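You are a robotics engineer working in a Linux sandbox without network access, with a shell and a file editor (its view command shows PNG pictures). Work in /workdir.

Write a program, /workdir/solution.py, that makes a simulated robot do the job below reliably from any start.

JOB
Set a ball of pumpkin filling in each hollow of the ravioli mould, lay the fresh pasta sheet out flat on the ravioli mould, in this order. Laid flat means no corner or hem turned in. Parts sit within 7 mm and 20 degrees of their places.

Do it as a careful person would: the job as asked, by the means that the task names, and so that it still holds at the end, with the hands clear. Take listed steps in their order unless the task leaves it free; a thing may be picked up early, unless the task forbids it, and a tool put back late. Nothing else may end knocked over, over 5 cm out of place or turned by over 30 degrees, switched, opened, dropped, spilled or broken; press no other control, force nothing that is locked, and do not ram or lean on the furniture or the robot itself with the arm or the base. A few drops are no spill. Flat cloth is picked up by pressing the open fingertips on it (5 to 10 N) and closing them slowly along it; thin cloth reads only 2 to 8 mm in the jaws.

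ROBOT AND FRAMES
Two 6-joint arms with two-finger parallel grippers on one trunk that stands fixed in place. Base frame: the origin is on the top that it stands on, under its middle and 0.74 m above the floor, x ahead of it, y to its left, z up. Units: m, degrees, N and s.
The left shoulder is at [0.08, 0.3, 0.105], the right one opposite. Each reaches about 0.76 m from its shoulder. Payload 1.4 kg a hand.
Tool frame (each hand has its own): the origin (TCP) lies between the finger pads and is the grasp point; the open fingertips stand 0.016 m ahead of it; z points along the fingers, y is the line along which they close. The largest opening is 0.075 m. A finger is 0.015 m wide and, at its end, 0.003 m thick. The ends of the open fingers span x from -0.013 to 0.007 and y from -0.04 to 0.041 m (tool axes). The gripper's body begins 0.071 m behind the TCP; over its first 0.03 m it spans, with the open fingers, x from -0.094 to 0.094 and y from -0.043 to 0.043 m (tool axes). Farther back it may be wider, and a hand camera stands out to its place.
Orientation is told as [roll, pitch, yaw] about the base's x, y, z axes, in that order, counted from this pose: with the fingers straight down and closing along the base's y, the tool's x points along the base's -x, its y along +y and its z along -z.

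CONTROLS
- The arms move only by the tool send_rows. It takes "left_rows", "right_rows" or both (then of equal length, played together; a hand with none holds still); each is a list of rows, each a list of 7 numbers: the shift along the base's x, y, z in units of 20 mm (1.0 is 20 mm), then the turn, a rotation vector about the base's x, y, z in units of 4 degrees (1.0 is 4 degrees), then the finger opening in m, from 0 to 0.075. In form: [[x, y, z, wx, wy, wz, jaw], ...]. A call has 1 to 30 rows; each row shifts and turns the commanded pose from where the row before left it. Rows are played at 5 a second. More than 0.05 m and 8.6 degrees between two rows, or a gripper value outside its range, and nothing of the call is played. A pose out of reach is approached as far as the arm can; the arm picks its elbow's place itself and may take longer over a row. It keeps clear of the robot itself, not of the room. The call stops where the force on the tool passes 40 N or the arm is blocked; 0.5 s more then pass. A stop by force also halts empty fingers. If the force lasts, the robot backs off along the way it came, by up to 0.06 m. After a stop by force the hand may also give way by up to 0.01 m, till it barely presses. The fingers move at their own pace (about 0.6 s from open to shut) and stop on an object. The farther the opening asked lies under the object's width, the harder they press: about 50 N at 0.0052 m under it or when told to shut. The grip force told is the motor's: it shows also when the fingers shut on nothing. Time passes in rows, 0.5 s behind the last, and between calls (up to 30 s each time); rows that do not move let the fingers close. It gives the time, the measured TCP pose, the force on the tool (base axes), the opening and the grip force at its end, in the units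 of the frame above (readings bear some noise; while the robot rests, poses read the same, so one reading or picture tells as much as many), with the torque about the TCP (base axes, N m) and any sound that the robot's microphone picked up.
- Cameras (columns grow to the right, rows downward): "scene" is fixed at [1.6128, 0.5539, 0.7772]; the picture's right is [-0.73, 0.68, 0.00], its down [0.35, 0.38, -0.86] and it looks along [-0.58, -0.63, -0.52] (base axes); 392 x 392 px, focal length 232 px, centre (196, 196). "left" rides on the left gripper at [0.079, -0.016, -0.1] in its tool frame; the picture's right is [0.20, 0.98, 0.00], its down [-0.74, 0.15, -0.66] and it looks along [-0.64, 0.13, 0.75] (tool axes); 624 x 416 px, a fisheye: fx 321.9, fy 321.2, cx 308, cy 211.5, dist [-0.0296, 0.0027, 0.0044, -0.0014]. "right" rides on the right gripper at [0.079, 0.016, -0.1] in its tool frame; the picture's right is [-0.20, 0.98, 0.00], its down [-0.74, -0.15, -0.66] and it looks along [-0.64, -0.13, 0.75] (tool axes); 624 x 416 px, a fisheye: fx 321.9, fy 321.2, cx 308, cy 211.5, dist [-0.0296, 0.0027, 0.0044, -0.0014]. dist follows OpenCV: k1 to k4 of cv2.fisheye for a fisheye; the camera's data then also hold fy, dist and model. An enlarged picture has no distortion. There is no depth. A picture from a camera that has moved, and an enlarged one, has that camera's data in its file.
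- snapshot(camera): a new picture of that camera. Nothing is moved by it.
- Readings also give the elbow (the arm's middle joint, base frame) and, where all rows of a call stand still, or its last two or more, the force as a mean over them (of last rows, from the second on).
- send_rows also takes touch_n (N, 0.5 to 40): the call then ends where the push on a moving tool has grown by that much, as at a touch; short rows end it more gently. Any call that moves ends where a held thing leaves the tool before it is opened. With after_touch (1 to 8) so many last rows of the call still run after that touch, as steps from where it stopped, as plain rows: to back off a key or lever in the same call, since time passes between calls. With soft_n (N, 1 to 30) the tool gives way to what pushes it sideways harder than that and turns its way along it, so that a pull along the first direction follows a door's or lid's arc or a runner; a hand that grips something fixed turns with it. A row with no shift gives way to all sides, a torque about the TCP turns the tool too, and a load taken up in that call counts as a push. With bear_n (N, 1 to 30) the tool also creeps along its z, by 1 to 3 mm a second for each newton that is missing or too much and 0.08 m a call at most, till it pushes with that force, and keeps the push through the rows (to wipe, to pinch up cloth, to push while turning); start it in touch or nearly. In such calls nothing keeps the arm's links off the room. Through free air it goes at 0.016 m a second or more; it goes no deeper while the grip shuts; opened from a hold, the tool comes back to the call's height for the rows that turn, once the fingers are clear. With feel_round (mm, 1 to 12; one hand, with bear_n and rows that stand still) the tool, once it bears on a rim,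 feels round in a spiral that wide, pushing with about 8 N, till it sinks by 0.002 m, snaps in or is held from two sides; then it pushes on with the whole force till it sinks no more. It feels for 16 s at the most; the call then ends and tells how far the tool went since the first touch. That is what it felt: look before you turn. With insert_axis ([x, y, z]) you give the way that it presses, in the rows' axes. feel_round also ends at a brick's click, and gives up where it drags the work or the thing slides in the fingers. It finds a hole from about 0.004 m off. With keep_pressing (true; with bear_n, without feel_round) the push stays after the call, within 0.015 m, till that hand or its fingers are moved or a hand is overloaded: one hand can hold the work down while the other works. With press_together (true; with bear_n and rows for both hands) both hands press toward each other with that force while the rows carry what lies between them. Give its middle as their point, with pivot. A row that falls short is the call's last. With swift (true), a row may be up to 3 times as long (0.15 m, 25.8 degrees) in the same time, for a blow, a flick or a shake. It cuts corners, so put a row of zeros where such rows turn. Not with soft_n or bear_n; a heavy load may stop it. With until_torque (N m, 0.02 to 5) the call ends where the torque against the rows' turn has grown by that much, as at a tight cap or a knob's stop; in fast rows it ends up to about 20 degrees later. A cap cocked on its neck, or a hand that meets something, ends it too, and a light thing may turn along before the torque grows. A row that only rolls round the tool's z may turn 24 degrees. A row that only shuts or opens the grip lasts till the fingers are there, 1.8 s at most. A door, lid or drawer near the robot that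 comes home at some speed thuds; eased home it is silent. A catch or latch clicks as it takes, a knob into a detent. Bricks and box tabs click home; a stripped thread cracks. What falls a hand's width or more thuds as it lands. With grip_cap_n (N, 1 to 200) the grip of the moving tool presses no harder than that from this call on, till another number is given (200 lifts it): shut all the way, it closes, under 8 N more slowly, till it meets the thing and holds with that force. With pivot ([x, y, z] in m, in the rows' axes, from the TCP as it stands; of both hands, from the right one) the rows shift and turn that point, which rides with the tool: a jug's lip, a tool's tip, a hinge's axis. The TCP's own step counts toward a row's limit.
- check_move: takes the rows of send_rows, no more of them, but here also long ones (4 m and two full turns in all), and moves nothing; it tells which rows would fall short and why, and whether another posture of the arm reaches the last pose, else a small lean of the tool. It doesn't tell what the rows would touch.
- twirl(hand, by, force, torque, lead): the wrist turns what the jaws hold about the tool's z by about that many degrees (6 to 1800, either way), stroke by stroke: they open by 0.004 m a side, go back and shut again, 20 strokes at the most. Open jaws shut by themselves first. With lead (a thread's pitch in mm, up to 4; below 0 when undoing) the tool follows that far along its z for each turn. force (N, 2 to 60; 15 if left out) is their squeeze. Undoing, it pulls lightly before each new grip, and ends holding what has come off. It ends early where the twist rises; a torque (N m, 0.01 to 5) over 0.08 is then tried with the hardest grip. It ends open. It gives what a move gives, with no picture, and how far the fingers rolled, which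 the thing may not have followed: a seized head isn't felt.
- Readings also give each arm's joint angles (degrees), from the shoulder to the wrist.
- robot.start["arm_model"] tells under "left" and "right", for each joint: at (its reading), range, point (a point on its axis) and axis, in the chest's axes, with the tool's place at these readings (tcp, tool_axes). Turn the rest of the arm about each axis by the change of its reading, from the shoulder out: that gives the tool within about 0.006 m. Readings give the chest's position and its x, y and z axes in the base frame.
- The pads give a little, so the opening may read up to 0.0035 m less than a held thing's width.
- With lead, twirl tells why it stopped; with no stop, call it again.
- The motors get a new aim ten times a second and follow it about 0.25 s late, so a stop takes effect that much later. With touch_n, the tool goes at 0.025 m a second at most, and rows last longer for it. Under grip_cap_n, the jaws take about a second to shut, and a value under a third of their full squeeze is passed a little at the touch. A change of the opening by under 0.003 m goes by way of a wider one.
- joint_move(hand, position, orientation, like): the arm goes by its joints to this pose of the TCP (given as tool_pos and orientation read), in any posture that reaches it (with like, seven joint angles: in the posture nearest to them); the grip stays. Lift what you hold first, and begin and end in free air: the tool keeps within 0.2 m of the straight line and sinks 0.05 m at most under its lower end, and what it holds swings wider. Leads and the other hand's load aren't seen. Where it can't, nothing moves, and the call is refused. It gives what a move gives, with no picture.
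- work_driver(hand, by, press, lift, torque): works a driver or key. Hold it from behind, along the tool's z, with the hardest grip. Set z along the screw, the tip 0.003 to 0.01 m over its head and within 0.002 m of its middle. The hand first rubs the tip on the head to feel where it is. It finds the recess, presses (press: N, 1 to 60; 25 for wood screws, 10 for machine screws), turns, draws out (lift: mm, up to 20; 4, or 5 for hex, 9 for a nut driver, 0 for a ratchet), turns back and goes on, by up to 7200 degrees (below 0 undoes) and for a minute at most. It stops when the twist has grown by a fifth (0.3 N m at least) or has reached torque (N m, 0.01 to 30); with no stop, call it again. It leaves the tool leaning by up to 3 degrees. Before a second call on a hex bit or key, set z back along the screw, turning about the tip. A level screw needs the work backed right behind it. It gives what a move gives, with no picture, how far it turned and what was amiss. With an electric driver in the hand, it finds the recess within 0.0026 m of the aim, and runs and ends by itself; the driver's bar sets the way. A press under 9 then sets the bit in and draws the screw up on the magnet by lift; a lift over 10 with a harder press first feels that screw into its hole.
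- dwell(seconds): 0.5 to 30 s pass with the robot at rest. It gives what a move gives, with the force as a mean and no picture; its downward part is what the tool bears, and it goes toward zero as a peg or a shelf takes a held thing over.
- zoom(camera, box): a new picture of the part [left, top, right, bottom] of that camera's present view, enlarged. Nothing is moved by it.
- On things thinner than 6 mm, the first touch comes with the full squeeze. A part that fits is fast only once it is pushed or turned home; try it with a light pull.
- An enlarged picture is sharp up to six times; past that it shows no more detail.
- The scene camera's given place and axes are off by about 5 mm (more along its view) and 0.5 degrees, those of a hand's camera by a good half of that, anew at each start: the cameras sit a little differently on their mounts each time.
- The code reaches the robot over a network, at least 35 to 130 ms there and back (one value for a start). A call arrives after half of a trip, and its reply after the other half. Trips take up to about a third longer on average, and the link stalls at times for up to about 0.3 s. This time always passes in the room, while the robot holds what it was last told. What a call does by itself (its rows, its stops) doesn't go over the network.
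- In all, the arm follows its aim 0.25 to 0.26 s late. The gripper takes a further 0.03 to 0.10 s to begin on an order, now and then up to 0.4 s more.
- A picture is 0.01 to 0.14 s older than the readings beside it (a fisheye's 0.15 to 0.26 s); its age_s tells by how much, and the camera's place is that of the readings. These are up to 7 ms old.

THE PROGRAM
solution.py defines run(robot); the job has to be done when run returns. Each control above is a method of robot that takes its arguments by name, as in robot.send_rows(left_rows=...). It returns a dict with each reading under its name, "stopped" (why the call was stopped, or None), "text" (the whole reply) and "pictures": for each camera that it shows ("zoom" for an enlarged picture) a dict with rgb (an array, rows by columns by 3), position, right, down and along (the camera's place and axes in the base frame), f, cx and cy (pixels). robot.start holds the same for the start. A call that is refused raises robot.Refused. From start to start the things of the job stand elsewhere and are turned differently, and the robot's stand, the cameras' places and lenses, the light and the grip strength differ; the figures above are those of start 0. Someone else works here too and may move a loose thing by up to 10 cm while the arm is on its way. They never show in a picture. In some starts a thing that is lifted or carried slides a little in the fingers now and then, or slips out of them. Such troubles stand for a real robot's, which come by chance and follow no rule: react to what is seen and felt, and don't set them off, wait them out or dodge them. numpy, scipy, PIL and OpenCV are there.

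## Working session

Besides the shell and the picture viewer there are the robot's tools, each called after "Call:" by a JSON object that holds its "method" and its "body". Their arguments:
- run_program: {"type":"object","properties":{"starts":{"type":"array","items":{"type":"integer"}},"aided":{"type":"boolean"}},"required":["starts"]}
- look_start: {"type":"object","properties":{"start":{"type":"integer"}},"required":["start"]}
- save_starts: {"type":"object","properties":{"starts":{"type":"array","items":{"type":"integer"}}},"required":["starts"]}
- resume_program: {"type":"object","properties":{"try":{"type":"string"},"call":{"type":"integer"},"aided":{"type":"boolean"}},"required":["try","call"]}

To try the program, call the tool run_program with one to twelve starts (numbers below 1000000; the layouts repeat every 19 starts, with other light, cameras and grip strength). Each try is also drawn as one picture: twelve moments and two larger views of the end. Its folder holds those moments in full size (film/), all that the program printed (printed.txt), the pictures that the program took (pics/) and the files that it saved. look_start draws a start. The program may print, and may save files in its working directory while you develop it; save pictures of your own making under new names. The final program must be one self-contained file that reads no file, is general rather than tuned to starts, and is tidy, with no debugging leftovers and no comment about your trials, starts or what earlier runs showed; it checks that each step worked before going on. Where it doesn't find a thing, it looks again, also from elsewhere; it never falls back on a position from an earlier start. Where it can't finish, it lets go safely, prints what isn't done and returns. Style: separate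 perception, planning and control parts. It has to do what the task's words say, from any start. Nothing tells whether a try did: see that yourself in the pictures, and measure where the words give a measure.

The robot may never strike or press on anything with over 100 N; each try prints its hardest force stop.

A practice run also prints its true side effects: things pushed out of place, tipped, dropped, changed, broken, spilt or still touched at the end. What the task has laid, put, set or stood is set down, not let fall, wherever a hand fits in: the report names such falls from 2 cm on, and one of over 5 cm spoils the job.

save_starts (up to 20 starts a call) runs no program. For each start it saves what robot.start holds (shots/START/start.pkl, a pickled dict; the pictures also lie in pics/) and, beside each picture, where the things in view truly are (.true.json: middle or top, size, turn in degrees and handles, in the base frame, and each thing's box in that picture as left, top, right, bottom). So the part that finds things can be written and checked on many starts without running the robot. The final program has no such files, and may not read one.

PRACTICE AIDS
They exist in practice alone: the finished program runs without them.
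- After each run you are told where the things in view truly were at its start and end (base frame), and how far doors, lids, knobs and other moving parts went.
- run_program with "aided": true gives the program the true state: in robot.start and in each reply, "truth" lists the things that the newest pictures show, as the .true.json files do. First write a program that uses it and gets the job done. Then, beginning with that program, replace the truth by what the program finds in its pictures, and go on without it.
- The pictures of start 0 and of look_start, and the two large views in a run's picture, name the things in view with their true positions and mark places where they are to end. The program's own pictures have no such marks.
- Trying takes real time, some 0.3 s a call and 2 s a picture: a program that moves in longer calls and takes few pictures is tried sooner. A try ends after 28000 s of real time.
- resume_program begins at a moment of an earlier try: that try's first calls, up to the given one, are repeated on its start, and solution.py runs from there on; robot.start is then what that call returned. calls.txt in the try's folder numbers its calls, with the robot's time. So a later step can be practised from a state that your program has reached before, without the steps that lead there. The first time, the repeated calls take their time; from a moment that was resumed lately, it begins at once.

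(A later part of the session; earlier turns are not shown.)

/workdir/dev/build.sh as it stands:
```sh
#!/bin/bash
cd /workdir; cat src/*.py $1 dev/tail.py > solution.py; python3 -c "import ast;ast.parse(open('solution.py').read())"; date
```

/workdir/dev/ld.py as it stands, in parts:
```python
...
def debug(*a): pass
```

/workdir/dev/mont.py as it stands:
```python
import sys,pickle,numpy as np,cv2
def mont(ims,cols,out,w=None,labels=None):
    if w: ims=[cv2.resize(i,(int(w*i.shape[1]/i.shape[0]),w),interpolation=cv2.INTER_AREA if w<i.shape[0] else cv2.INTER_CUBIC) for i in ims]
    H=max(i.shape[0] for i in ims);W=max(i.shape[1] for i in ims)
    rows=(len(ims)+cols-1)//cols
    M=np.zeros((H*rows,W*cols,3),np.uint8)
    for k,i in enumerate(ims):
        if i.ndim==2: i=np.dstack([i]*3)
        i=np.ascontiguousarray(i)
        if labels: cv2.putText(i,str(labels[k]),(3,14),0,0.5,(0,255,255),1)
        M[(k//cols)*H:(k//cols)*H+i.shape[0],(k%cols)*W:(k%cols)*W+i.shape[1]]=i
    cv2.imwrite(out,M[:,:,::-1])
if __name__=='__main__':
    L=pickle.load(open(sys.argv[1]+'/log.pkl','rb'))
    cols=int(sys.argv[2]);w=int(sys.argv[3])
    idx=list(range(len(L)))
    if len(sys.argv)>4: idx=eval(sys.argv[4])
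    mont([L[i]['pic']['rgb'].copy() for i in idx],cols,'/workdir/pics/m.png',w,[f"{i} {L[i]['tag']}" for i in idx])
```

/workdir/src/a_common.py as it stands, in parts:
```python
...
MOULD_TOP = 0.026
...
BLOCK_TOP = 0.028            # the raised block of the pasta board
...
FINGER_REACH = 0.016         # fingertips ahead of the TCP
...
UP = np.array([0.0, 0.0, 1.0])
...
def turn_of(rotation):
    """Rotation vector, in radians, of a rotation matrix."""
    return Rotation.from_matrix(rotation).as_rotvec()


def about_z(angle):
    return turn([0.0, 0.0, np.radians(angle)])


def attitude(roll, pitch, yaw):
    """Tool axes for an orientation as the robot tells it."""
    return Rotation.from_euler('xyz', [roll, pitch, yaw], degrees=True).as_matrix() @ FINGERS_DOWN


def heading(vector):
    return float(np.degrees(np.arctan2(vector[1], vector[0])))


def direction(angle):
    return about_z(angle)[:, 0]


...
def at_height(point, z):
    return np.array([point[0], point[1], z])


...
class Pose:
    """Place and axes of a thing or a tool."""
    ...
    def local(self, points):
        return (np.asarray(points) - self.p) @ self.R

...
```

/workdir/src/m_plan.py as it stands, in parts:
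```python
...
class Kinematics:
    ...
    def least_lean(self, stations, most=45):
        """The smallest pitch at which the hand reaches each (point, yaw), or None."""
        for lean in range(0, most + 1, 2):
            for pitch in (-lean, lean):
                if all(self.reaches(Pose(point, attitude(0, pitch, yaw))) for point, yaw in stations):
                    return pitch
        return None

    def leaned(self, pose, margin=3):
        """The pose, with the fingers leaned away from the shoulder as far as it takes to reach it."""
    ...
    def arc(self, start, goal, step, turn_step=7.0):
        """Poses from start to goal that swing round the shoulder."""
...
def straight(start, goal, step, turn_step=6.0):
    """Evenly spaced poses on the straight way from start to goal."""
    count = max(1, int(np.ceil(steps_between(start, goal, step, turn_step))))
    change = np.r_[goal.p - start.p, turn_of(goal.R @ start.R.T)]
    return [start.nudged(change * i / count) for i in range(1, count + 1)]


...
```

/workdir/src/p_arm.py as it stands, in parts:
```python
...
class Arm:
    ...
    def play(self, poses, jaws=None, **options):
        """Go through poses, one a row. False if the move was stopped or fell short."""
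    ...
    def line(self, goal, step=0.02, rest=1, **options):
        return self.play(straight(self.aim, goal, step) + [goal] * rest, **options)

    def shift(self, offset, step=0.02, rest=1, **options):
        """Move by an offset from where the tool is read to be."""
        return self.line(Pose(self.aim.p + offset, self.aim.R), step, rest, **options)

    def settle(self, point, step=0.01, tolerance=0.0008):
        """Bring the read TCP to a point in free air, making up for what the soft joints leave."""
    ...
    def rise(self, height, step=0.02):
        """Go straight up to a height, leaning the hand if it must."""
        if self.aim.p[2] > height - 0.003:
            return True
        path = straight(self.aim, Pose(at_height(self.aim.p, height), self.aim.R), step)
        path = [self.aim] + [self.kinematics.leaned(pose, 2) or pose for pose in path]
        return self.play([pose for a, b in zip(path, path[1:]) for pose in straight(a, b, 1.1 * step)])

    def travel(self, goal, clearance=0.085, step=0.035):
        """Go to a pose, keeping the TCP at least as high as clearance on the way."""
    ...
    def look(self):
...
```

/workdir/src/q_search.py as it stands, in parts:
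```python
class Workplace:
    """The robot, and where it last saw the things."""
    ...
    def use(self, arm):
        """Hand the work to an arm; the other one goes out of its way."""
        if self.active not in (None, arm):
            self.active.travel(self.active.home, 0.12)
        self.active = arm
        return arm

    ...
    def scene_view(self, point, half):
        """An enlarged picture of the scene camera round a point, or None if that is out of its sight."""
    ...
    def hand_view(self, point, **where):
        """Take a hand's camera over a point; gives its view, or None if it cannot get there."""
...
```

View /workdir/pics/m.png

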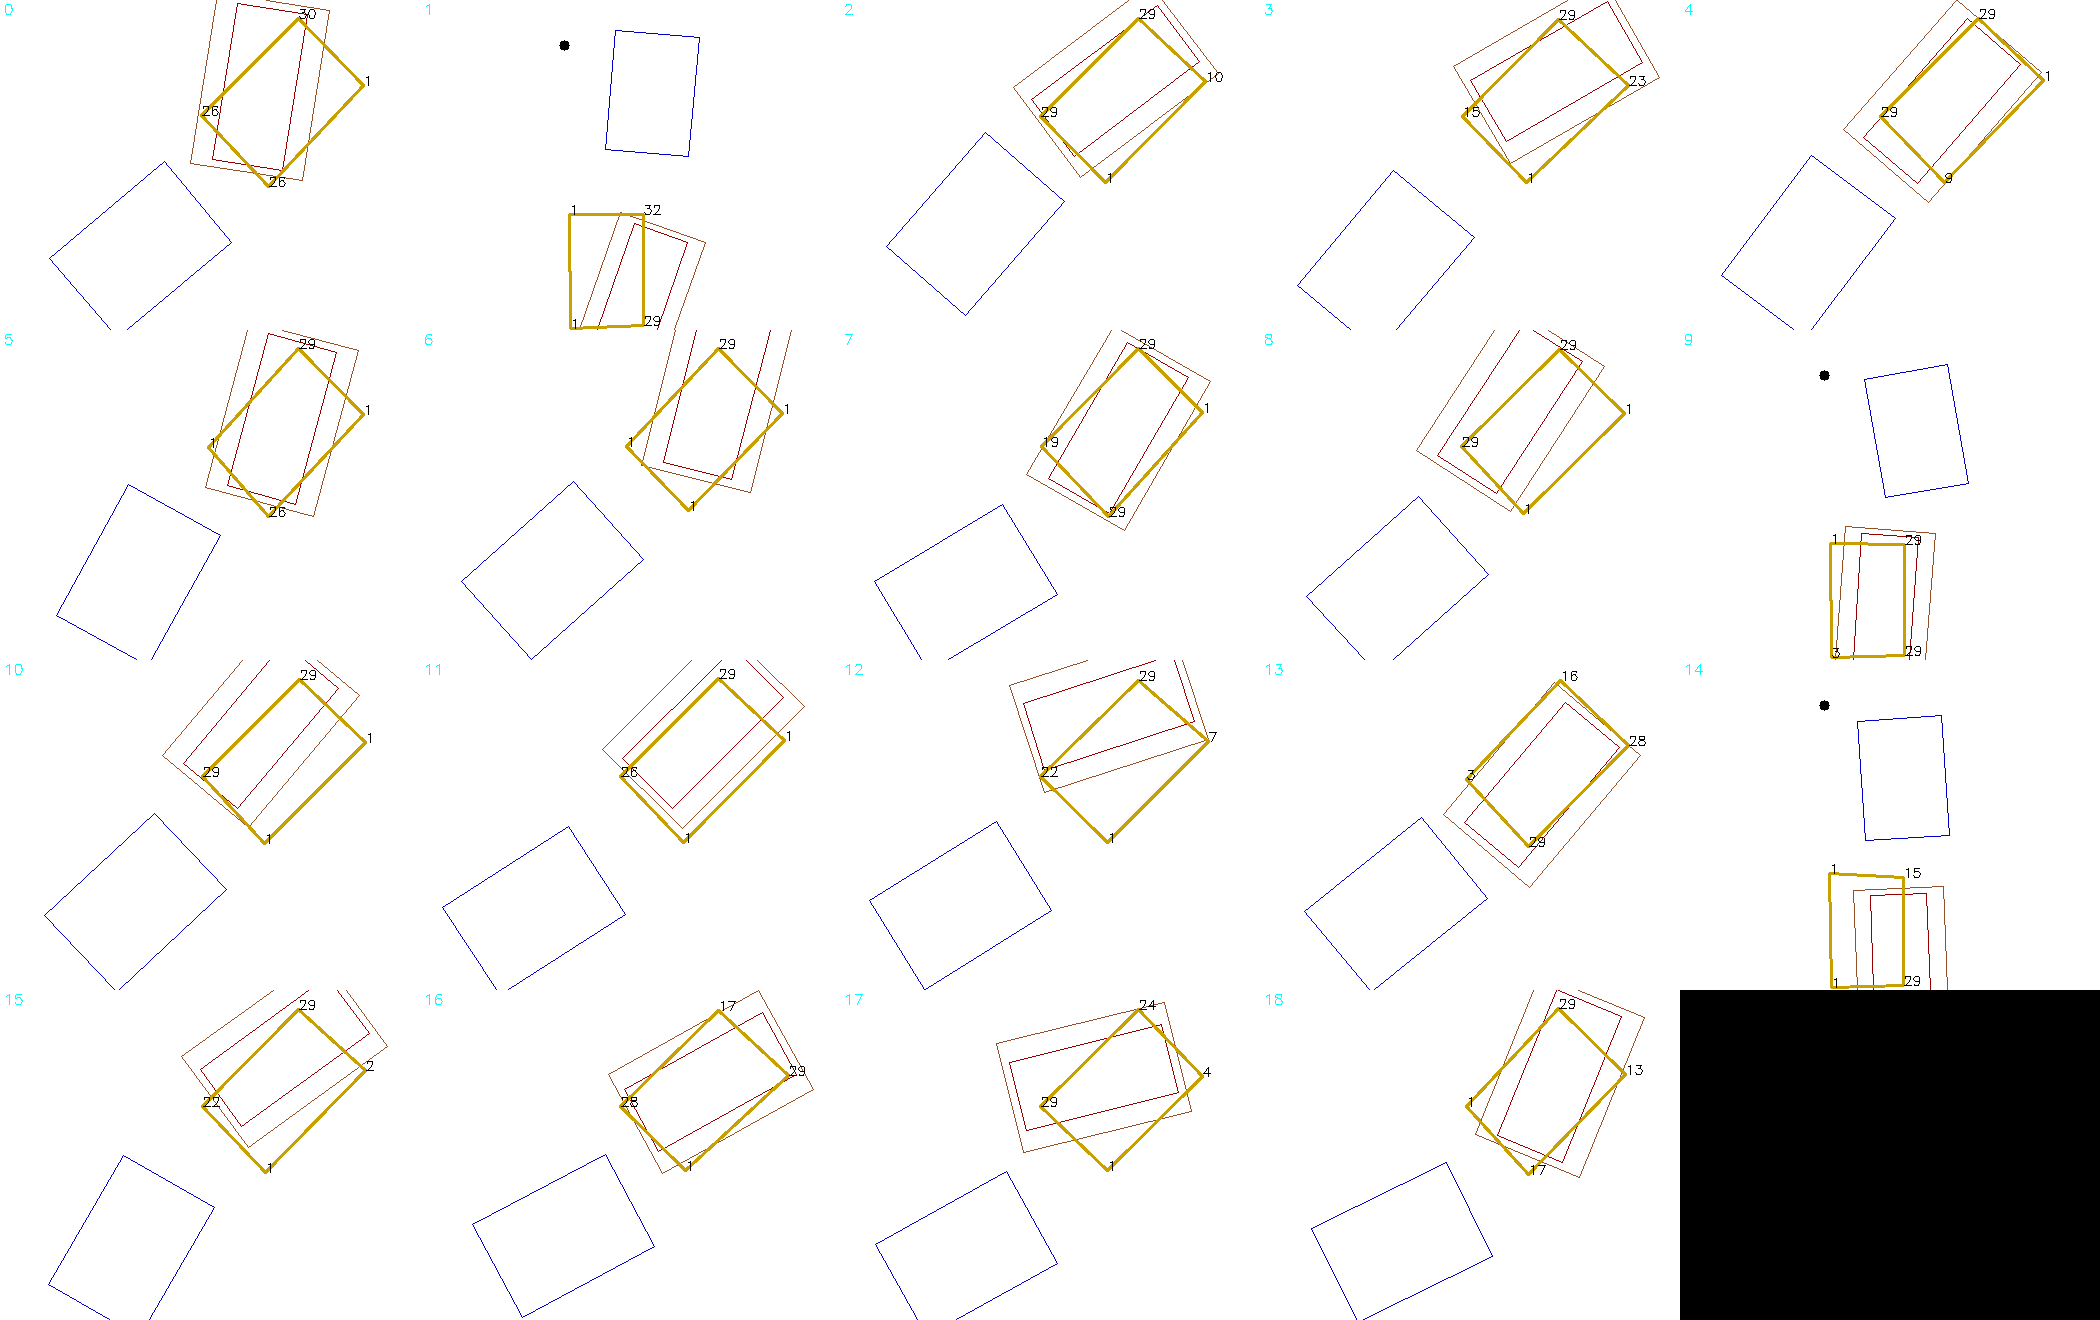

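```bash
cd /workdir && cat > dev/x1.py <<'E'

def _th(T,n): return [t for t in T if t['name']==n]
def _report(robot,place,tag,point,mould=None,half=0.16):
    place.scene_view(point,half)
    for x in _th(robot.truth or [],'fresh pasta sheet'):
        C=np.array(x['own_corners'])
        if mould is not None: debug(tag,'sheet',mould.local(np.array(x['centre']))*1000,(mould.local(C)*1000).round().astype(int).tolist(),x['lies_open'])
        else: debug(tag,'sheet',np.array(x['centre'])*1000,(C*1000).round().astype(int).tolist(),x['lies_open'])
def _show(arm,tag):
    debug(tag,'p',arm.tool.p*1000,'lag',(arm.tool.p-arm.aim.p)*1000,'rot',np.degrees(turn_of(arm.tool.R@arm.aim.R.T)),'f',arm.force,'w',round(arm.opening*1000,1))
def experiment(robot):
    place=Workplace(robot);arm=place.use(place.arms[0]);K=arm.kinematics
    T=robot.start['truth']
    C=np.array(_th(T,'fresh pasta sheet')[0]['own_corners']);bd=_th(T,'pasta board')[0];md=_th(T,'ravioli mould')[0]
    mould=Pose(at_height(md['centre'],MOULD_TOP),about_z(md['yaw']))
    inset,opening={81:(0.008,0.03),57:(0.018,0.03),50:(0.012,0.045),18:(0.004,0.03),36:(0.025,0.04),37:(0.008,0.02)}.get(int(bd['yaw']),(0.008,0.03))
    debug('inset',inset,'opening',opening)
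    mid=(C[2]+C[3])/2;yaw=heading(C[2]-C[3]);n=direction(yaw-90)
    g=at_height(mid+inset*n,BLOCK_TOP+0.0014)
    pitch=K.least_lean([(at_height(g,0.06),yaw)]);R=attitude(0,pitch,yaw);debug('pitch',pitch)
    tcp=g-R[:,2]*FINGER_REACH
    arm.jaw=opening
    arm.travel(Pose(tcp+0.015*UP,R));arm.settle(tcp+0.012*UP);arm.look();_show(arm,'above')
    for k in range(8):
        arm.shift(-(0.008 if k==0 else 0.004)*UP,0.004);_show(arm,'down')
        if arm.tool.p[2]-arm.aim.p[2]>0.005: break
    arm.look()
    for a,b in ((opening,opening/2),(opening/2,0)):
        js=list(np.linspace(a,b,5)[1:])
        arm.play([arm.aim]*5,js+[b]);_show(arm,'close');arm.look()
    _report(robot,place,'pinch',g)
    arm.line(Pose(at_height(arm.aim.p,0.065),R),0.008);_show(arm,'lift');arm.look()
    if mould.R[:,0]@direction(yaw)<0: mould=Pose(mould.p,mould.R@about_z(180))
    R2=attitude(0,pitch,mould.yaw)
    n2=-mould.R[:,1]
    up=K.leaned(Pose(at_height(g-0.04*direction(0),0.19),R))
    arm.play([K.leaned(p) or p for p in straight(arm.aim,up,0.01,2)]+[up]);_show(arm,'up');arm.look()
    _report(robot,place,'up',at_height(g,0.1),half=0.22)
    off=-R2[:,2]*FINGER_REACH
    over=K.leaned(Pose(mould.p+n2*0.075+UP*0.15+off,R2))
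    arm.play(K.arc(arm.aim,over,0.02,4)+[over]*3);_show(arm,'over');arm.look()
    _report(robot,place,'over',mould.p,mould,0.22)
    span=inset+opening/2
    L=0.13-span
    for way in ([(0.065,L+0.0),(0.045,L-0.012),(0.01,L*0.72)],[(-0.02,L*0.45),(0.065-L,0.02)],[(0.065-L-0.006,0.006)]):
        for u,h in way:
            P=Pose(mould.p+n2*u+UP*h+off,R2);P=K.leaned(P) or P
            arm.line(P,0.008,rest=0)
        arm.line(arm.aim);_show(arm,'lay');arm.look();_report(robot,place,'lay',mould.p,mould)
    arm.play([arm.aim]*6,list(np.linspace(0,opening,6)[1:])+[opening]);_show(arm,'open');arm.look();_report(robot,place,'open',mould.p,mould)
    arm.rise(0.08,0.01);arm.jaw=0.075
    place.hand_view(mould.p);_report(robot,place,'end',mould.p,mould)
E
dev/build.sh dev/x1.py
```

```text
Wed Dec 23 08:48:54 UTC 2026
```

Call:
{"method": "run_program", "body": {"starts": [0,8,10,12,15,2], "aided": true}}

```text
start 0: the program ran to its end; ended at 46 s after 46 calls; force stops 0; side effects: none; picture: runs/010_start0/film.png
truly, at the start (base frame, m): ravioli mould middle [0.407, 0.087, 0.013], turned 40.0 degrees; fresh pasta sheet middle [0.596, 0.286, 0.023], its own corners [[0.577, 0.172, 0.026], [0.704, 0.307, 0.001], [0.618, 0.396, 0.03], [0.488, 0.267, 0.026]], 99% lying open; ravioli mould top [0.407, 0.087, 0.026], turned 40.0 degrees; pasta board middle [0.566, 0.305, 0.014], turned 81.0 degrees; white platter middle [0.169, -0.124, 0.006], turned 46.0 degrees
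truly, at the end (base frame, m): ravioli mould middle [0.407, 0.087, 0.013], turned 40.0 degrees; pumpkin filling ball middle [0.148, -0.201, 0.018], turned 51.0 degrees; pumpkin filling ball middle [0.194, -0.147, 0.018], turned 4.0 degrees; pumpkin filling ball middle [0.243, -0.103, 0.018], turned -117.0 degrees; pumpkin filling ball middle [0.098, -0.145, 0.018], turned -50.0 degrees; pumpkin filling ball middle [0.14, -0.098, 0.018], turned -171.0 degrees; pumpkin filling ball middle [0.189, -0.053, 0.018], turned 43.0 degrees; fresh pasta sheet middle [0.401, 0.086, 0.029], its own corners [[0.369, -0.017, 0.027], [0.495, 0.068, 0.026], [0.381, 0.128, 0.027], [0.295, 0.091, 0.027]], 81% lying open; ravioli mould top [0.407, 0.087, 0.026], turned 40.0 degrees; pasta board middle [0.566, 0.305, 0.014], turned 81.0 degrees; white platter middle [0.169, -0.124, 0.006], turned 46.0 degrees
[0 0s] inset 0.008 opening 0.03
[0 0s] pitch -14
[6 6s] above p [557.5 323.2  59.1] lag [0.6 0.2 1.8] rot [-0.1 -0.4 -0.1] f [-4.3 -0.6 -1. ] w 29.8
[7 8s] down p [556.  323.4  48.2] lag [-0.9  0.4 -1.1] rot [-0.2  0.2 -0.1] f [5.1 0.1 2.3] w 29.8
[8 9s] down p [555.9 323.4  47.5] lag [-1.   0.4  2.2] rot [-0.1  0.1 -0.1] f [ 4.3 -0.5  6.5] w 29.8
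[9 10s] down p [555.6 323.4  46.5] lag [-1.3  0.4  5.2] rot [-0.2 -0.2 -0.1] f [3.3 0.4 9. ] w 29.8
[11 13s] close p [559.8 320.8  46. ] lag [ 2.9 -2.2  4.7] rot [-0.7 -1.  -0.1] f [-5.9 -1.6  5. ] w 13.0
[13 15s] close p [561.2 319.8  46.3] lag [ 4.3 -3.2  5. ] rot [-1.  -1.7 -0.2] f [3.8 0.1 8.3] w 2.9
[15 15s] pinch sheet [594. 289.  24.] [[571, 176, 28], [701, 309, 1], [614, 397, 29], [489, 276, 18]] 0.94
[16 16s] lift p [558.7 320.4  65.1] lag [ 1.8 -2.6  0.1] rot [-0.5 -0.8 -0.1] f [-4.8 -0.5 -1. ] w 2.9
[18 20s] up p [519.4 326.2 190.9] lag [0.8 0.4 0.9] rot [-0.2  0.2  0.3] f [-3.2 -0.1 -2.1] w 2.9
[20 20s] up sheet [524. 328. 120.] [[500, 291, 42], [555, 361, 44], [483, 388, 148], [455, 354, 145]] 0.34
[21 25s] over p [448.8  27.7 189.2] lag [-3.4  0.6 -2.3] rot [ 0.3  0.6 -0.4] f [ 0.4  0.9 -0.8] w 2.7
[23 25s] over sheet [  3.8 -76.3  91. ] [[-34, -87, 13], [38, -73, 13], [33, -3, 120], [-21, -8, 116]] 0.3
[27 30s] lay p [410.3  77.3 117.3] lag [-0.2  0.4 -1.3] rot [ 0.1 -0.1  0.2] f [ 3.8 -2.9  0.4] w 2.7
[29 30s] lay sheet [ -1.6 -30.   29. ] [[-92, -63, 1], [59, -90, -15], [15, 25, 11], [-45, 48, 39]] 0.58
[32 35s] lay p [376.7 116.5  61. ] lag [-0.3 -0.2 -0.5] rot [ 0.1 -0.3  0.3] f [ 0.9 -0.9 -0.7] w 2.7
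[34 35s] lay sheet [-5.6 -0.5  6. ] [[-96, -58, 1], [59, -74, 1], [0, 40, 0], [-79, 72, 0]] 0.76
[36 37s] lay p [373.6 121.8  47.9] lag [0.4 0.5 0.4] rot [ 0.1 -0.3  0.2] f [ 2.8 -1.7 -1.2] w 2.7
[38 37s] lay sheet [-5.4  4.5  3. ] [[-95, -55, 1], [59, -69, 1], [2, 48, 1], [-82, 75, 0]] 0.77
[39 40s] open p [373.4 122.1  47.8] lag [0.2 0.8 0.3] rot [-0.1 -0.1  0.1] f [-0.3  0.4 -0.4] w 29.8
[41 40s] open sheet [-5.2  3.1  3. ] [[-96, -55, 1], [55, -71, 0], [6, 48, 1], [-83, 75, 1]] 0.81
[46 46s] end sheet [-5.2  3.1  3. ] [[-96, -55, 1], [55, -71, 0], [6, 48, 1], [-83, 75, 1]] 0.81

start 8: the program ran to its end; ended at 50 s after 46 calls; force stops 0; side effects: none; picture: runs/010_start8/film.png
truly, at the start (base frame, m): ravioli mould middle [0.403, 0.08, 0.013], turned 42.0 degrees; pumpkin filling ball middle [0.156, -0.21, 0.018], turned 50.0 degrees; pumpkin filling ball middle [0.203, -0.158, 0.018], turned 2.0 degrees; pumpkin filling ball middle [0.253, -0.114, 0.018], turned -118.0 degrees; pumpkin filling ball middle [0.107, -0.153, 0.018], turned -51.0 degrees; pumpkin filling ball middle [0.15, -0.107, 0.018], turned -173.0 degrees; pumpkin filling ball middle [0.2, -0.063, 0.018], turned 42.0 degrees; fresh pasta sheet middle [0.596, 0.287, 0.019], its own corners [[0.571, 0.176, 0.001], [0.706, 0.31, 0.001], [0.619, 0.395, 0.029], [0.488, 0.265, 0.029]], 96% lying open; ravioli mould top [0.403, 0.08, 0.026], turned 42.0 degrees; pasta board middle [0.553, 0.316, 0.014], turned 57.0 degrees; white platter middle [0.179, -0.134, 0.006], turned 44.0 degrees
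truly, at the end (base frame, m): ravioli mould middle [0.403, 0.08, 0.013], turned 42.0 degrees; pumpkin filling ball middle [0.156, -0.21, 0.018], turned 50.0 degrees; pumpkin filling ball middle [0.203, -0.158, 0.018], turned 2.0 degrees; pumpkin filling ball middle [0.253, -0.114, 0.018], turned -118.0 degrees; pumpkin filling ball middle [0.107, -0.153, 0.018], turned -51.0 degrees; pumpkin filling ball middle [0.15, -0.107, 0.018], turned -173.0 degrees; pumpkin filling ball middle [0.2, -0.063, 0.018], turned 42.0 degrees; fresh pasta sheet middle [0.514, 0.29, 0.039], its own corners [[0.478, 0.301, 0.026], [0.571, 0.278, 0.029], [0.558, 0.355, 0.029], [0.483, 0.347, 0.009]], 45% lying open; ravioli mould top [0.403, 0.08, 0.026], turned 42.0 degrees; white platter middle [0.179, -0.134, 0.006], turned 44.0 degrees; pasta board middle [0.553, 0.316, 0.014], turned 57.0 degrees
[0 0s] inset 0.018 opening 0.03
[0 0s] pitch -16
[6 6s] above p [566.  314.2  59.2] lag [1.5 0.8 1. ] rot [-0.1 -0.6 -0.2] f [-5.1 -0.1 -1.6] w 30.1
[7 8s] down p [563.4 313.3  51.3] lag [-1.1 -0.1  1.1] rot [-0.1  0.  -0.3] f [5.4 0.9 3.9] w 30.1
[8 9s] down p [563.3 313.4  50.4] lag [-1.2  0.   4.2] rot [-0.1 -0.1 -0.2] f [3.2 0.7 7.1] w 30.1
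[9 10s] down p [562.9 313.8  49.3] lag [-1.6  0.4  7.1] rot [-0.2 -0.3 -0.2] f [ 3.   0.  10.8] w 29.9
[11 12s] close p [566.8 312.1  49.4] lag [ 2.3 -1.3  7.2] rot [-0.7 -0.8 -0.2] f [-5.4 -0.2  4.8] w 17.9
[13 18s] close p [567.1 311.9  49.3] lag [ 2.6 -1.5  7.1] rot [-0.7 -1.2 -0.2] f [ 2.8 -0.7  9.4] w 1.6
[15 18s] pinch sheet [593. 289.  21.] [[564, 180, 2], [702, 311, 1], [615, 396, 29], [487, 275, 29]] 0.92
[16 20s] lift p [566.2 311.6  66.7] lag [ 1.7 -1.8  1.7] rot [-0.7 -0.8 -0.2] f [-4.7  0.7 -0.5] w 1.4
[18 24s] up p [528.2 316.5 187.3] lag [ 2.  -0.7 -2.7] rot [-0.1  0.3  0.1] f [-0.4 -0.2 -1.9] w 1.4
[20 24s] up sheet [519. 306. 102.] [[484, 306, 40], [569, 279, 29], [534, 382, 89], [500, 373, 150]] 0.33
[21 25s] ! ['stopped in row 4 (left hand): the held thing left the tool; the commanded pose is now the measured one'] [0.5283, 0.283, 0.1869]
[21 25s] over p [528.3 283.  186.9] lag [0. 0. 0.] rot [0. 0. 0.] f [ 3.1 -1.   1.7] w 0.0
[23 25s] over sheet [223.   81.8  13. ] [[204, 114, 0], [257, 35, 3], [299, 101, 3], [238, 145, -17]] 0.45
[28 37s] lay p [406.7  68.8 111.1] lag [ 0.3 -0.8 -0.1] rot [0.1 0.2 0.2] f [ 2.7 -1.9  0.7] w 0.0
[30 37s] lay sheet [223.   81.8  13. ] [[204, 114, 0], [257, 35, 3], [299, 101, 3], [238, 145, -17]] 0.45
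[33 41s] lay p [377.9 100.5  61.3] lag [-0.4 -0.3 -0.1] rot [0.2 0.1 0.2] f [ 1.5 -2.  -0.2] w 0.0
[35 41s] lay sheet [223.   81.8  13. ] [[204, 114, 0], [257, 35, 3], [299, 101, 3], [238, 145, -17]] 0.45
[37 43s] lay p [374.  105.2  47.4] lag [-0.3 -0.1  0. ] rot [0.2 0.1 0.2] f [ 0.9 -1.6 -0.2] w 0.0
[39 43s] lay sheet [223.   81.8  13. ] [[204, 114, 0], [257, 35, 3], [299, 101, 3], [238, 145, -17]] 0.45
[40 45s] open p [374.8 104.2  48.2] lag [ 0.5 -1.1  0.8] rot [ 0.1 -0.  -0.2] f [ 0.4 -1.2 -0.3] w 29.9
[42 45s] open sheet [223.   81.8  13. ] [[204, 114, 0], [257, 35, 3], [299, 101, 3], [238, 145, -17]] 0.45
[46 50s] end sheet [223.   81.8  13. ] [[204, 114, 0], [257, 35, 3], [299, 101, 3], [238, 145, -17]] 0.45

start 10: the program ran to its end; ended at 57 s after 47 calls; force stops 0; side effects: none; picture: runs/010_start10/film.png
truly, at the start (base frame, m): ravioli mould middle [0.4, 0.097, 0.013], turned 43.0 degrees; pumpkin filling ball middle [0.264, -0.112, 0.018], turned -113.0 degrees; fresh pasta sheet middle [0.597, 0.287, 0.019], its own corners [[0.572, 0.176, 0.001], [0.707, 0.311, 0.001], [0.619, 0.395, 0.029], [0.489, 0.265, 0.029]], 97% lying open; ravioli mould top [0.4, 0.097, 0.026], turned 43.0 degrees; pasta board middle [0.567, 0.333, 0.014], turned 50.0 degrees; white platter middle [0.192, -0.138, 0.006], turned 49.0 degrees
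truly, at the end (base frame, m): ravioli mould middle [0.4, 0.097, 0.013], turned 43.0 degrees; pumpkin filling ball middle [0.176, -0.216, 0.018], turned 55.0 degrees; pumpkin filling ball middle [0.218, -0.159, 0.018], turned 7.0 degrees; pumpkin filling ball middle [0.264, -0.112, 0.018], turned -113.0 degrees; pumpkin filling ball middle [0.161, -0.113, 0.018], turned -168.0 degrees; pumpkin filling ball middle [0.207, -0.065, 0.018], turned 47.0 degrees; fresh pasta sheet middle [0.407, 0.087, 0.027], its own corners [[0.384, -0.026, 0.022], [0.52, 0.106, 0.027], [0.426, 0.196, 0.027], [0.313, 0.074, 0.027]], 100% lying open; ravioli mould top [0.4, 0.097, 0.026], turned 43.0 degrees; white platter middle [0.192, -0.138, 0.006], turned 49.0 degrees; pasta board middle [0.567, 0.334, 0.014], turned 50.0 degrees
[0 0s] inset 0.012 opening 0.045
[0 0s] pitch -14
[6 7s] above p [560.8 318.9  59.8] lag [ 0.9 -0.7  1.2] rot [-0.2 -0.3 -0.2] f [-6.5 -0.3 -1.5] w 45.0
[7 8s] down p [558.7 318.8  49.1] lag [-1.2 -0.8 -1.5] rot [-0.2  0.4 -0.2] f [4.3 0.6 0.6] w 45.0
[8 10s] down p [558.6 319.   46. ] lag [-1.3 -0.6 -0.6] rot [-0.2  0.4 -0.1] f [ 3.7 -0.2  0.3] w 45.0
[9 11s] down p [558.8 319.6  44.2] lag [-1.1 -0.   1.6] rot [-0.1  0.  -0. ] f [ 4.2 -0.1  4.4] w 45.0
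[10 12s] down p [558.8 319.4  43.5] lag [-1.1 -0.2  4.9] rot [-0.2 -0.2 -0.1] f [ 4.6 -0.6  7.8] w 45.0
[11 13s] down p [558.9 319.5  42.5] lag [-1.  -0.1  7.9] rot [-0.1 -0.3 -0.1] f [ 1.5  0.2 11.6] w 45.0
[13 20s] close p [561.5 319.3  42.6] lag [ 1.6 -0.3  8. ] rot [-0.3 -1.  -0.1] f [ 3.4  0.2 12. ] w 26.0
[15 27s] close p [564.6 317.4  42.2] lag [ 4.7 -2.2  7.6] rot [-0.9 -1.7 -0.1] f [ 1.5 -1.3  9.6] w 5.7
[17 27s] pinch sheet [596. 289.  21.] [[566, 180, 1], [705, 310, 1], [618, 395, 29], [489, 277, 29]] 0.91
[18 29s] lift p [560.8 318.   66.3] lag [ 0.9 -1.6  1.3] rot [-0.7 -0.4 -0.1] f [-3.1 -0.4 -1. ] w 2.9
[20 32s] up p [522.2 322.  188.9] lag [-0.3  0.5 -1.1] rot [ 0.1  0.4 -0. ] f [-2.5 -0.3 -2.5] w 2.9
[22 32s] up sheet [530. 328. 123.] [[502, 302, 40], [561, 364, 50], [498, 388, 158], [463, 359, 146]] 0.34
[23 37s] over p [444.9  39.6 190.7] lag [-3.4  0.1 -0.8] rot [ 0.2  0.6 -0.3] f [ 0.1 -0.4  0.7] w 2.9
[25 37s] over sheet [ -3.6 -78.7  96. ] [[-46, -86, 16], [41, -74, 21], [27, -13, 129], [-15, -10, 115]] 0.34
[29 43s] lay p [404.8  85.4 109. ] lag [ 0.8 -1.6 -1.3] rot [ 0.1 -0.1  0.2] f [ 2.8 -1.6  1.1] w 2.9
[31 43s] lay sheet [ -3.6 -39.   25. ] [[-103, -81, -18], [88, -85, -19], [59, 25, 35], [-45, 19, 10]] 0.67
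[34 47s] lay p [376.3 116.4  61.1] lag [-0.1 -0.3 -0.4] rot [ 0.3 -0.   0.1] f [ 1.7 -2.   0.5] w 2.9
[36 47s] lay sheet [ -3.1 -12.1   5. ] [[-96, -78, -3], [94, -71, 1], [82, 56, 18], [-79, 45, -4]] 0.93
[38 50s] lay p [373.  120.7  46.1] lag [ 0.7 -0.4 -1.4] rot [ 0.3 -0.2  0.1] f [ 1.  -2.   0.7] w 2.9
[40 50s] lay sheet [ -2.5 -10.    2. ] [[-96, -78, -3], [94, -72, 1], [83, 58, 1], [-77, 43, -4]] 0.97
[41 52s] open p [371.8 120.3  45.9] lag [-0.5 -0.8 -1.6] rot [0.  0.1 0. ] f [-1.   1.3 -0.7] w 45.4
[43 52s] open sheet [ -1.7 -12.1   1. ] [[-96, -79, -4], [94, -75, 1], [87, 55, 1], [-79, 43, 1]] 1.0
[47 57s] end sheet [ -1.7 -12.1   1. ] [[-96, -79, -4], [94, -75, 1], [87, 55, 1], [-79, 43, 1]] 1.0

start 12: the program ran to its end; ended at 50 s after 46 calls; force stops 0; side effects: none; picture: runs/010_start12/film.png
truly, at the start (base frame, m): ravioli mould middle [0.38, 0.093, 0.013], turned 32.0 degrees; pumpkin filling ball middle [0.25, -0.099, 0.018], turned -114.0 degrees; fresh pasta sheet middle [0.597, 0.287, 0.016], its own corners [[0.576, 0.177, 0.001], [0.71, 0.312, 0.007], [0.617, 0.393, 0.029], [0.487, 0.266, 0.022]], 96% lying open; ravioli mould top [0.38, 0.093, 0.026], turned 32.0 degrees; pasta board middle [0.578, 0.351, 0.014], turned 18.0 degrees; white platter middle [0.177, -0.124, 0.006], turned 49.0 degrees
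truly, at the end (base frame, m): ravioli mould middle [0.38, 0.093, 0.013], turned 32.0 degrees; pumpkin filling ball middle [0.16, -0.202, 0.018], turned 54.0 degrees; pumpkin filling ball middle [0.203, -0.146, 0.018], turned 7.0 degrees; pumpkin filling ball middle [0.25, -0.099, 0.018], turned -114.0 degrees; pumpkin filling ball middle [0.107, -0.149, 0.018], turned -47.0 degrees; pumpkin filling ball middle [0.147, -0.1, 0.018], turned -168.0 degrees; pumpkin filling ball middle [0.193, -0.052, 0.018], turned 46.0 degrees; fresh pasta sheet middle [0.596, 0.288, 0.016], its own corners [[0.569, 0.179, 0.001], [0.709, 0.307, 0.005], [0.622, 0.393, 0.029], [0.486, 0.27, 0.027]], 97% lying open; ravioli mould top [0.38, 0.093, 0.026], turned 32.0 degrees; white platter middle [0.177, -0.124, 0.006], turned 49.0 degrees; pasta board middle [0.578, 0.351, 0.014], turned 18.0 degrees
[0 0s] inset 0.004 opening 0.03
[0 0s] pitch -12
[6 6s] above p [551.7 324.5  55.6] lag [-0.7 -0.2 -1.2] rot [-0.1  0.4 -0.2] f [-1.1  0.   0.1] w 30.2
[7 8s] down p [551.5 324.3  48.2] lag [-0.9 -0.4 -0.6] rot [-0.1  0.5 -0.2] f [ 3.9 -0.5  1.8] w 30.2
[8 9s] down p [551.1 324.4  47.2] lag [-1.3 -0.3  2.4] rot [-0.1  0.2 -0.2] f [3.2 0.1 5.1] w 30.2
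[9 10s] down p [551.1 324.   46. ] lag [-1.3 -0.7  5.2] rot [-0.   0.  -0.1] f [ 3.2 -0.7  9.9] w 30.2
[11 17s] close p [553.5 321.1  46.2] lag [ 1.1 -3.6  5.4] rot [-0.7 -1.  -0.1] f [ 2.8 -0.3  7.8] w 15.5
[13 19s] close p [553.8 321.1  46.2] lag [ 1.4 -3.6  5.4] rot [-0.7 -0.8 -0.2] f [ 1.7 -0.4  7.2] w 0.0
[15 19s] pinch sheet [595. 289.  16.] [[570, 179, 1], [708, 310, 7], [617, 394, 29], [486, 270, 28]] 0.97
[16 20s] ! ['stopped in row 4 (left hand): the held thing left the tool; the commanded pose is now the measured one'] [0.5517, 0.3225, 0.0505]
[16 20s] lift p [551.7 322.5  50.5] lag [0. 0. 0.] rot [0. 0. 0.] f [4.4 0.  0.4] w 0.0
[18 24s] up p [516.3 325.3 190.4] lag [ 1.5 -1.3  0.4] rot [-0.1 -0.1  0. ] f [ 0.8 -0.4 -0.9] w 0.0
[20 24s] up sheet [596. 288.  16.] [[569, 179, 1], [709, 307, 5], [622, 393, 29], [486, 270, 27]] 0.97
[21 29s] over p [416.7  28.7 193.2] lag [-0.2  1.1  1.5] rot [-0.  -0.  -0.2] f [ 3.2 -2.2  1.5] w 0.0
[23 29s] over sheet [286.5  50.9 -10. ] [[206, -27, -25], [392, 7, -21], [364, 126, 3], [184, 94, 1]] 0.97
[27 35s] lay p [381.5  82.4 122.7] lag [-1.  -0.4  1.1] rot [ 0.1 -0.   0.2] f [ 2.  -1.   1.1] w 0.0
[29 35s] lay sheet [286.5  50.9 -10. ] [[206, -27, -25], [392, 7, -21], [364, 126, 3], [184, 94, 1]] 0.97
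[32 39s] lay p [351.5 131.6  62.7] lag [-1.3  1.4  1. ] rot [ 0.4 -0.2  0.2] f [ 1.4 -1.9  0.3] w 0.0
[34 39s] lay sheet [286.5  50.9 -10. ] [[206, -27, -25], [392, 7, -21], [364, 126, 3], [184, 94, 1]] 0.97
[36 41s] lay p [348.3 135.9  47. ] lag [-1.3  0.6 -0.7] rot [ 0.5 -0.2  0.3] f [ 1.8 -1.5 -0.1] w 0.0
[38 41s] lay sheet [286.5  50.9 -10. ] [[206, -27, -25], [392, 7, -21], [364, 126, 3], [184, 94, 1]] 0.97
[39 44s] open p [349. 135.  48.] lag [-0.6 -0.3  0.3] rot [ 0.  -0.2  0.2] f [-0.6 -0.5  0.9] w 29.9
[41 44s] open sheet [286.5  50.9 -10. ] [[206, -27, -25], [392, 7, -21], [364, 126, 3], [184, 94, 1]] 0.97
[46 50s] end sheet [286.5  50.9 -10. ] [[206, -27, -25], [392, 7, -21], [364, 126, 3], [184, 94, 1]] 0.97

start 15: the program ran to its end; ended at 51 s after 47 calls; force stops 0; side effects: none; picture: runs/010_start15/film.png
truly, at the start (base frame, m): ravioli mould middle [0.395, 0.079, 0.013], turned 60.0 degrees; pumpkin filling ball middle [0.261, -0.12, 0.018], turned -118.0 degrees; fresh pasta sheet middle [0.597, 0.287, 0.021], its own corners [[0.573, 0.177, 0.001], [0.707, 0.313, 0.002], [0.618, 0.395, 0.029], [0.489, 0.265, 0.022]], 96% lying open; ravioli mould top [0.395, 0.079, 0.026], turned 60.0 degrees; pasta board middle [0.599, 0.339, 0.014], turned 36.0 degrees; white platter middle [0.187, -0.141, 0.006], turned 45.0 degrees
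truly, at the end (base frame, m): ravioli mould middle [0.395, 0.079, 0.013], turned 60.0 degrees; pumpkin filling ball middle [0.164, -0.217, 0.018], turned 50.0 degrees; pumpkin filling ball middle [0.211, -0.164, 0.018], turned 3.0 degrees; pumpkin filling ball middle [0.261, -0.12, 0.018], turned -118.0 degrees; pumpkin filling ball middle [0.115, -0.16, 0.018], turned -51.0 degrees; pumpkin filling ball middle [0.158, -0.114, 0.018], turned -172.0 degrees; pumpkin filling ball middle [0.207, -0.07, 0.018], turned 42.0 degrees; fresh pasta sheet middle [0.608, 0.278, 0.018], its own corners [[0.58, 0.169, 0.001], [0.719, 0.298, 0.001], [0.634, 0.384, 0.029], [0.499, 0.26, 0.026]], 98% lying open; ravioli mould top [0.395, 0.079, 0.026], turned 60.0 degrees; white platter middle [0.187, -0.141, 0.006], turned 45.0 degrees; pasta board middle [0.599, 0.339, 0.014], turned 36.0 degrees
[0 0s] inset 0.025 opening 0.04
[0 0s] pitch -16
[6 7s] above p [569.5 309.5  60.2] lag [0.9 0.4 1.5] rot [-0.2 -0.3 -0.1] f [-4.3 -0.2 -0.1] w 40.2
[7 8s] down p [567.1 309.5  49. ] lag [-1.5  0.4 -1.7] rot [-0.3  0.4 -0.1] f [ 5.1 -0.3  1.1] w 40.2
[8 9s] down p [567.1 309.3  47.8] lag [-1.5  0.2  1.1] rot [-0.2  0.2 -0.1] f [-4.6 -1.2 -0.5] w 40.2
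[9 11s] down p [566.8 309.4  46.7] lag [-1.8  0.3  4. ] rot [-0.2  0.1 -0.1] f [4.8 0.4 8.7] w 40.2
[10 12s] down p [566.7 310.   45.9] lag [-1.9  0.9  7.2] rot [-0.2 -0.2 -0.1] f [ 2.3 -0.5 12.2] w 40.2
[12 15s] close p [563.6 311.6  45.6] lag [-5.   2.5  6.9] rot [ 0.6  0.5 -0.3] f [-5.7  0.   5.7] w 20.3
[14 18s] close p [563.8 311.9  45.6] lag [-4.8  2.8  6.9] rot [ 0.8  0.4 -0.3] f [2.2 0.1 9.9] w 0.0
[16 18s] pinch sheet [605. 281.  19.] [[579, 171, 1], [716, 303, 1], [628, 387, 29], [496, 262, 25]] 0.96
[17 20s] lift p [569.3 310.6  66.6] lag [0.7 1.5 1.6] rot [ 0.6 -0.4  0. ] f [-4.7  1.3 -0.4] w 0.0
[19 24s] up p [531.6 311.8 188.2] lag [ 0.4 -0.6 -1.8] rot [-0.   0.3  0.2] f [3.8 0.1 1.5] w 0.0
[21 24s] up sheet [608. 278.  18.] [[580, 169, 1], [719, 298, 1], [634, 384, 29], [499, 260, 26]] 0.98
[22 28s] over p [455.7  37.4 190.4] lag [-2.  -0.3 -1. ] rot [-0.1  0.4 -0.6] f [ 2.4 -1.4  2.5] w 0.0
[24 28s] over sheet [278.8 -85.   -8. ] [[170, -115, -25], [352, -171, -25], [384, -54, 3], [209, 0, 0]] 0.98
[28 35s] lay p [400.   70.5 101.3] lag [-1.5  0.3 -1.3] rot [-0.1  0.3 -0.1] f [-0.4  0.6 -0.3] w 0.0
[30 35s] lay sheet [278.8 -85.   -8. ] [[170, -115, -25], [352, -171, -25], [384, -54, 3], [209, 0, 0]] 0.98
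[33 39s] lay p [374.   85.3  62.2] lag [-1.5  0.1  0.8] rot [-0.1  0.2  0. ] f [-0.5 -0.4  1.3] w 0.0
[35 39s] lay sheet [278.8 -85.   -8. ] [[170, -115, -25], [352, -171, -25], [384, -54, 3], [209, 0, 0]] 0.98
[37 41s] lay p [368.2  88.5  47.2] lag [-2.1  0.3 -0.2] rot [0.  0.4 0. ] f [ 1.9 -1.2 -0.1] w 0.0
[39 41s] lay sheet [278.8 -85.   -8. ] [[170, -115, -25], [352, -171, -25], [384, -54, 3], [209, 0, 0]] 0.98
[40 44s] open p [368.7  88.3  47.9] lag [-1.6  0.1  0.5] rot [-0.1  0.3 -0. ] f [ 0.   0.2 -0.5] w 40.2
[42 44s] open sheet [278.8 -85.   -8. ] [[170, -115, -25], [352, -171, -25], [384, -54, 3], [209, 0, 0]] 0.98
[47 51s] end sheet [278.8 -85.   -8. ] [[170, -115, -25], [352, -171, -25], [384, -54, 3], [209, 0, 0]] 0.98

start 2: the program ran to its end; ended at 49 s after 47 calls; force stops 0; side effects: none; picture: runs/010_start2/film.png
truly, at the start (base frame, m): ravioli mould middle [0.4, 0.122, 0.013], turned 49.0 degrees; pumpkin filling ball middle [0.254, -0.11, 0.018], turned -117.0 degrees; fresh pasta sheet middle [0.597, 0.287, 0.024], its own corners [[0.573, 0.178, 0.001], [0.707, 0.312, 0.01], [0.617, 0.396, 0.029], [0.487, 0.265, 0.029]], 99% lying open; ravioli mould top [0.4, 0.122, 0.026], turned 49.0 degrees; pasta board middle [0.587, 0.313, 0.014], turned 37.0 degrees; white platter middle [0.18, -0.131, 0.006], turned 45.0 degrees
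truly, at the end (base frame, m): ravioli mould middle [0.4, 0.122, 0.013], turned 49.0 degrees; pumpkin filling ball middle [0.205, -0.154, 0.018], turned 3.0 degrees; pumpkin filling ball middle [0.254, -0.11, 0.018], turned -117.0 degrees; pumpkin filling ball middle [0.109, -0.151, 0.018], turned -51.0 degrees; pumpkin filling ball middle [0.151, -0.104, 0.018], turned -172.0 degrees; pumpkin filling ball middle [0.201, -0.06, 0.018], turned 42.0 degrees; fresh pasta sheet middle [0.392, 0.114, 0.029], its own corners [[0.405, 0.074, 0.027], [0.472, 0.091, 0.005], [0.449, 0.2, 0.027], [0.299, 0.149, 0.021]], 81% lying open; ravioli mould top [0.4, 0.122, 0.026], turned 49.0 degrees; pasta board middle [0.587, 0.313, 0.014], turned 37.0 degrees; white platter middle [0.18, -0.131, 0.006], turned 45.0 degrees
[0 0s] inset 0.008 opening 0.02
[0 0s] pitch -12
[6 7s] above p [565.5 323.5  59.7] lag [ 8.  -0.2  0.6] rot [ 0.2 -2.  -0.2] f [-4.9 -0.1 -1.3] w 20.4
[7 8s] down p [556.6 322.9  49.9] lag [-0.9 -0.8 -1.2] rot [ 0.1  0.3 -0.2] f [ 5.6 -0.1  2.7] w 20.4
[8 10s] down p [556.2 323.1  49. ] lag [-1.3 -0.6  1.9] rot [ 0.1  0.2 -0.1] f [4.4 0.6 5.6] w 20.4
[9 11s] down p [556.2 323.4  47.7] lag [-1.3 -0.3  4.6] rot [-0.   0.  -0.1] f [-5.1  0.   4.3] w 20.4
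[10 12s] down p [556.  323.2  46.7] lag [-1.5 -0.5  7.6] rot [-0.1 -0.1 -0.1] f [ 1.9  0.2 11.1] w 20.3
[12 14s] close p [558.  321.   46.7] lag [ 0.5 -2.7  7.6] rot [-0.6 -0.9 -0.2] f [ 3.2  0.4 11.4] w 9.7
[14 16s] close p [558.4 321.8  46.8] lag [ 0.9 -1.9  7.7] rot [-0.7 -0.8 -0.1] f [ 2.5 -0.4 11.9] w 0.6
[16 16s] pinch sheet [594. 288.  25.] [[565, 181, 1], [705, 310, 9], [618, 396, 29], [485, 274, 29]] 0.96
[17 18s] lift p [581.1 323.1  67.8] lag [23.6 -0.6  2.8] rot [-0.2 -5.8 -0.2] f [-5.8 -0.9 -1.6] w 0.6
[19 22s] up p [518.9 324.9 188.8] lag [ 1.2  0.  -1.2] rot [0.1 0.2 0.1] f [-2.2 -0.8 -2.7] w 0.6
[21 22s] up sheet [515. 318. 103.] [[473, 315, 39], [570, 304, 29], [540, 398, 104], [506, 380, 147]] 0.34
[22 26s] over p [454.6  70.5 190.2] lag [ 0.2  0.2 -1.5] rot [ 0.2  0.2 -0.3] f [-1.  -0.2 -1.6] w 0.6
[24 26s] over sheet [ -9.4 -73.1  76. ] [[-31, -52, 11], [-8, -99, -14], [62, -35, 74], [36, -29, 121]] 0.24
[28 32s] lay p [405.9 112.7 121.3] lag [ 0.5 -0.2 -1. ] rot [0.1 0.1 0.1] f [ 2.7 -2.   1.2] w 0.6
[30 32s] lay sheet [-15.6 -30.8  23. ] [[-36, -49, 9], [-1, -91, -25], [77, -17, 14], [6, 45, 37]] 0.6
[33 37s] lay p [363.  150.6  60.6] lag [ 0.7  0.3 -1.1] rot [ 0.2 -0.1  0.4] f [ 2.6 -1.4  0.5] w 0.6
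[35 37s] lay sheet [-12.    0.1   5. ] [[-32, -38, 1], [22, -75, -20], [88, 16, 1], [-42, 91, -7]] 0.77
[37 40s] lay p [358.4 154.2  47.5] lag [ 0.6 -0.1 -0.2] rot [ 0.  -0.1  0.4] f [ 2.1 -2.6  1.9] w 0.6
[39 40s] lay sheet [-11.1   3.6   3. ] [[-33, -34, 1], [24, -73, -20], [91, 18, 1], [-41, 94, -10]] 0.79
[40 42s] open p [358.  155.   47.6] lag [ 0.2  0.7 -0.1] rot [0.2 0.1 0. ] f [-1.6  0.1 -0.3] w 20.4
[42 42s] open sheet [-11.3   0.8   3. ] [[-33, -35, 1], [24, -75, -21], [91, 14, 1], [-46, 94, -5]] 0.81
[47 49s] end sheet [-11.3   0.8   3. ] [[-33, -35, 1], [24, -75, -21], [91, 14, 1], [-46, 94, -5]] 0.81
```

```bash
cd /workdir && python3 dev/mont.py runs/010_start10 5 300 && cp pics/m.png pics/m10.png && python3 dev/mont.py runs/010_start0 5 300
```

```text
(no output)
```

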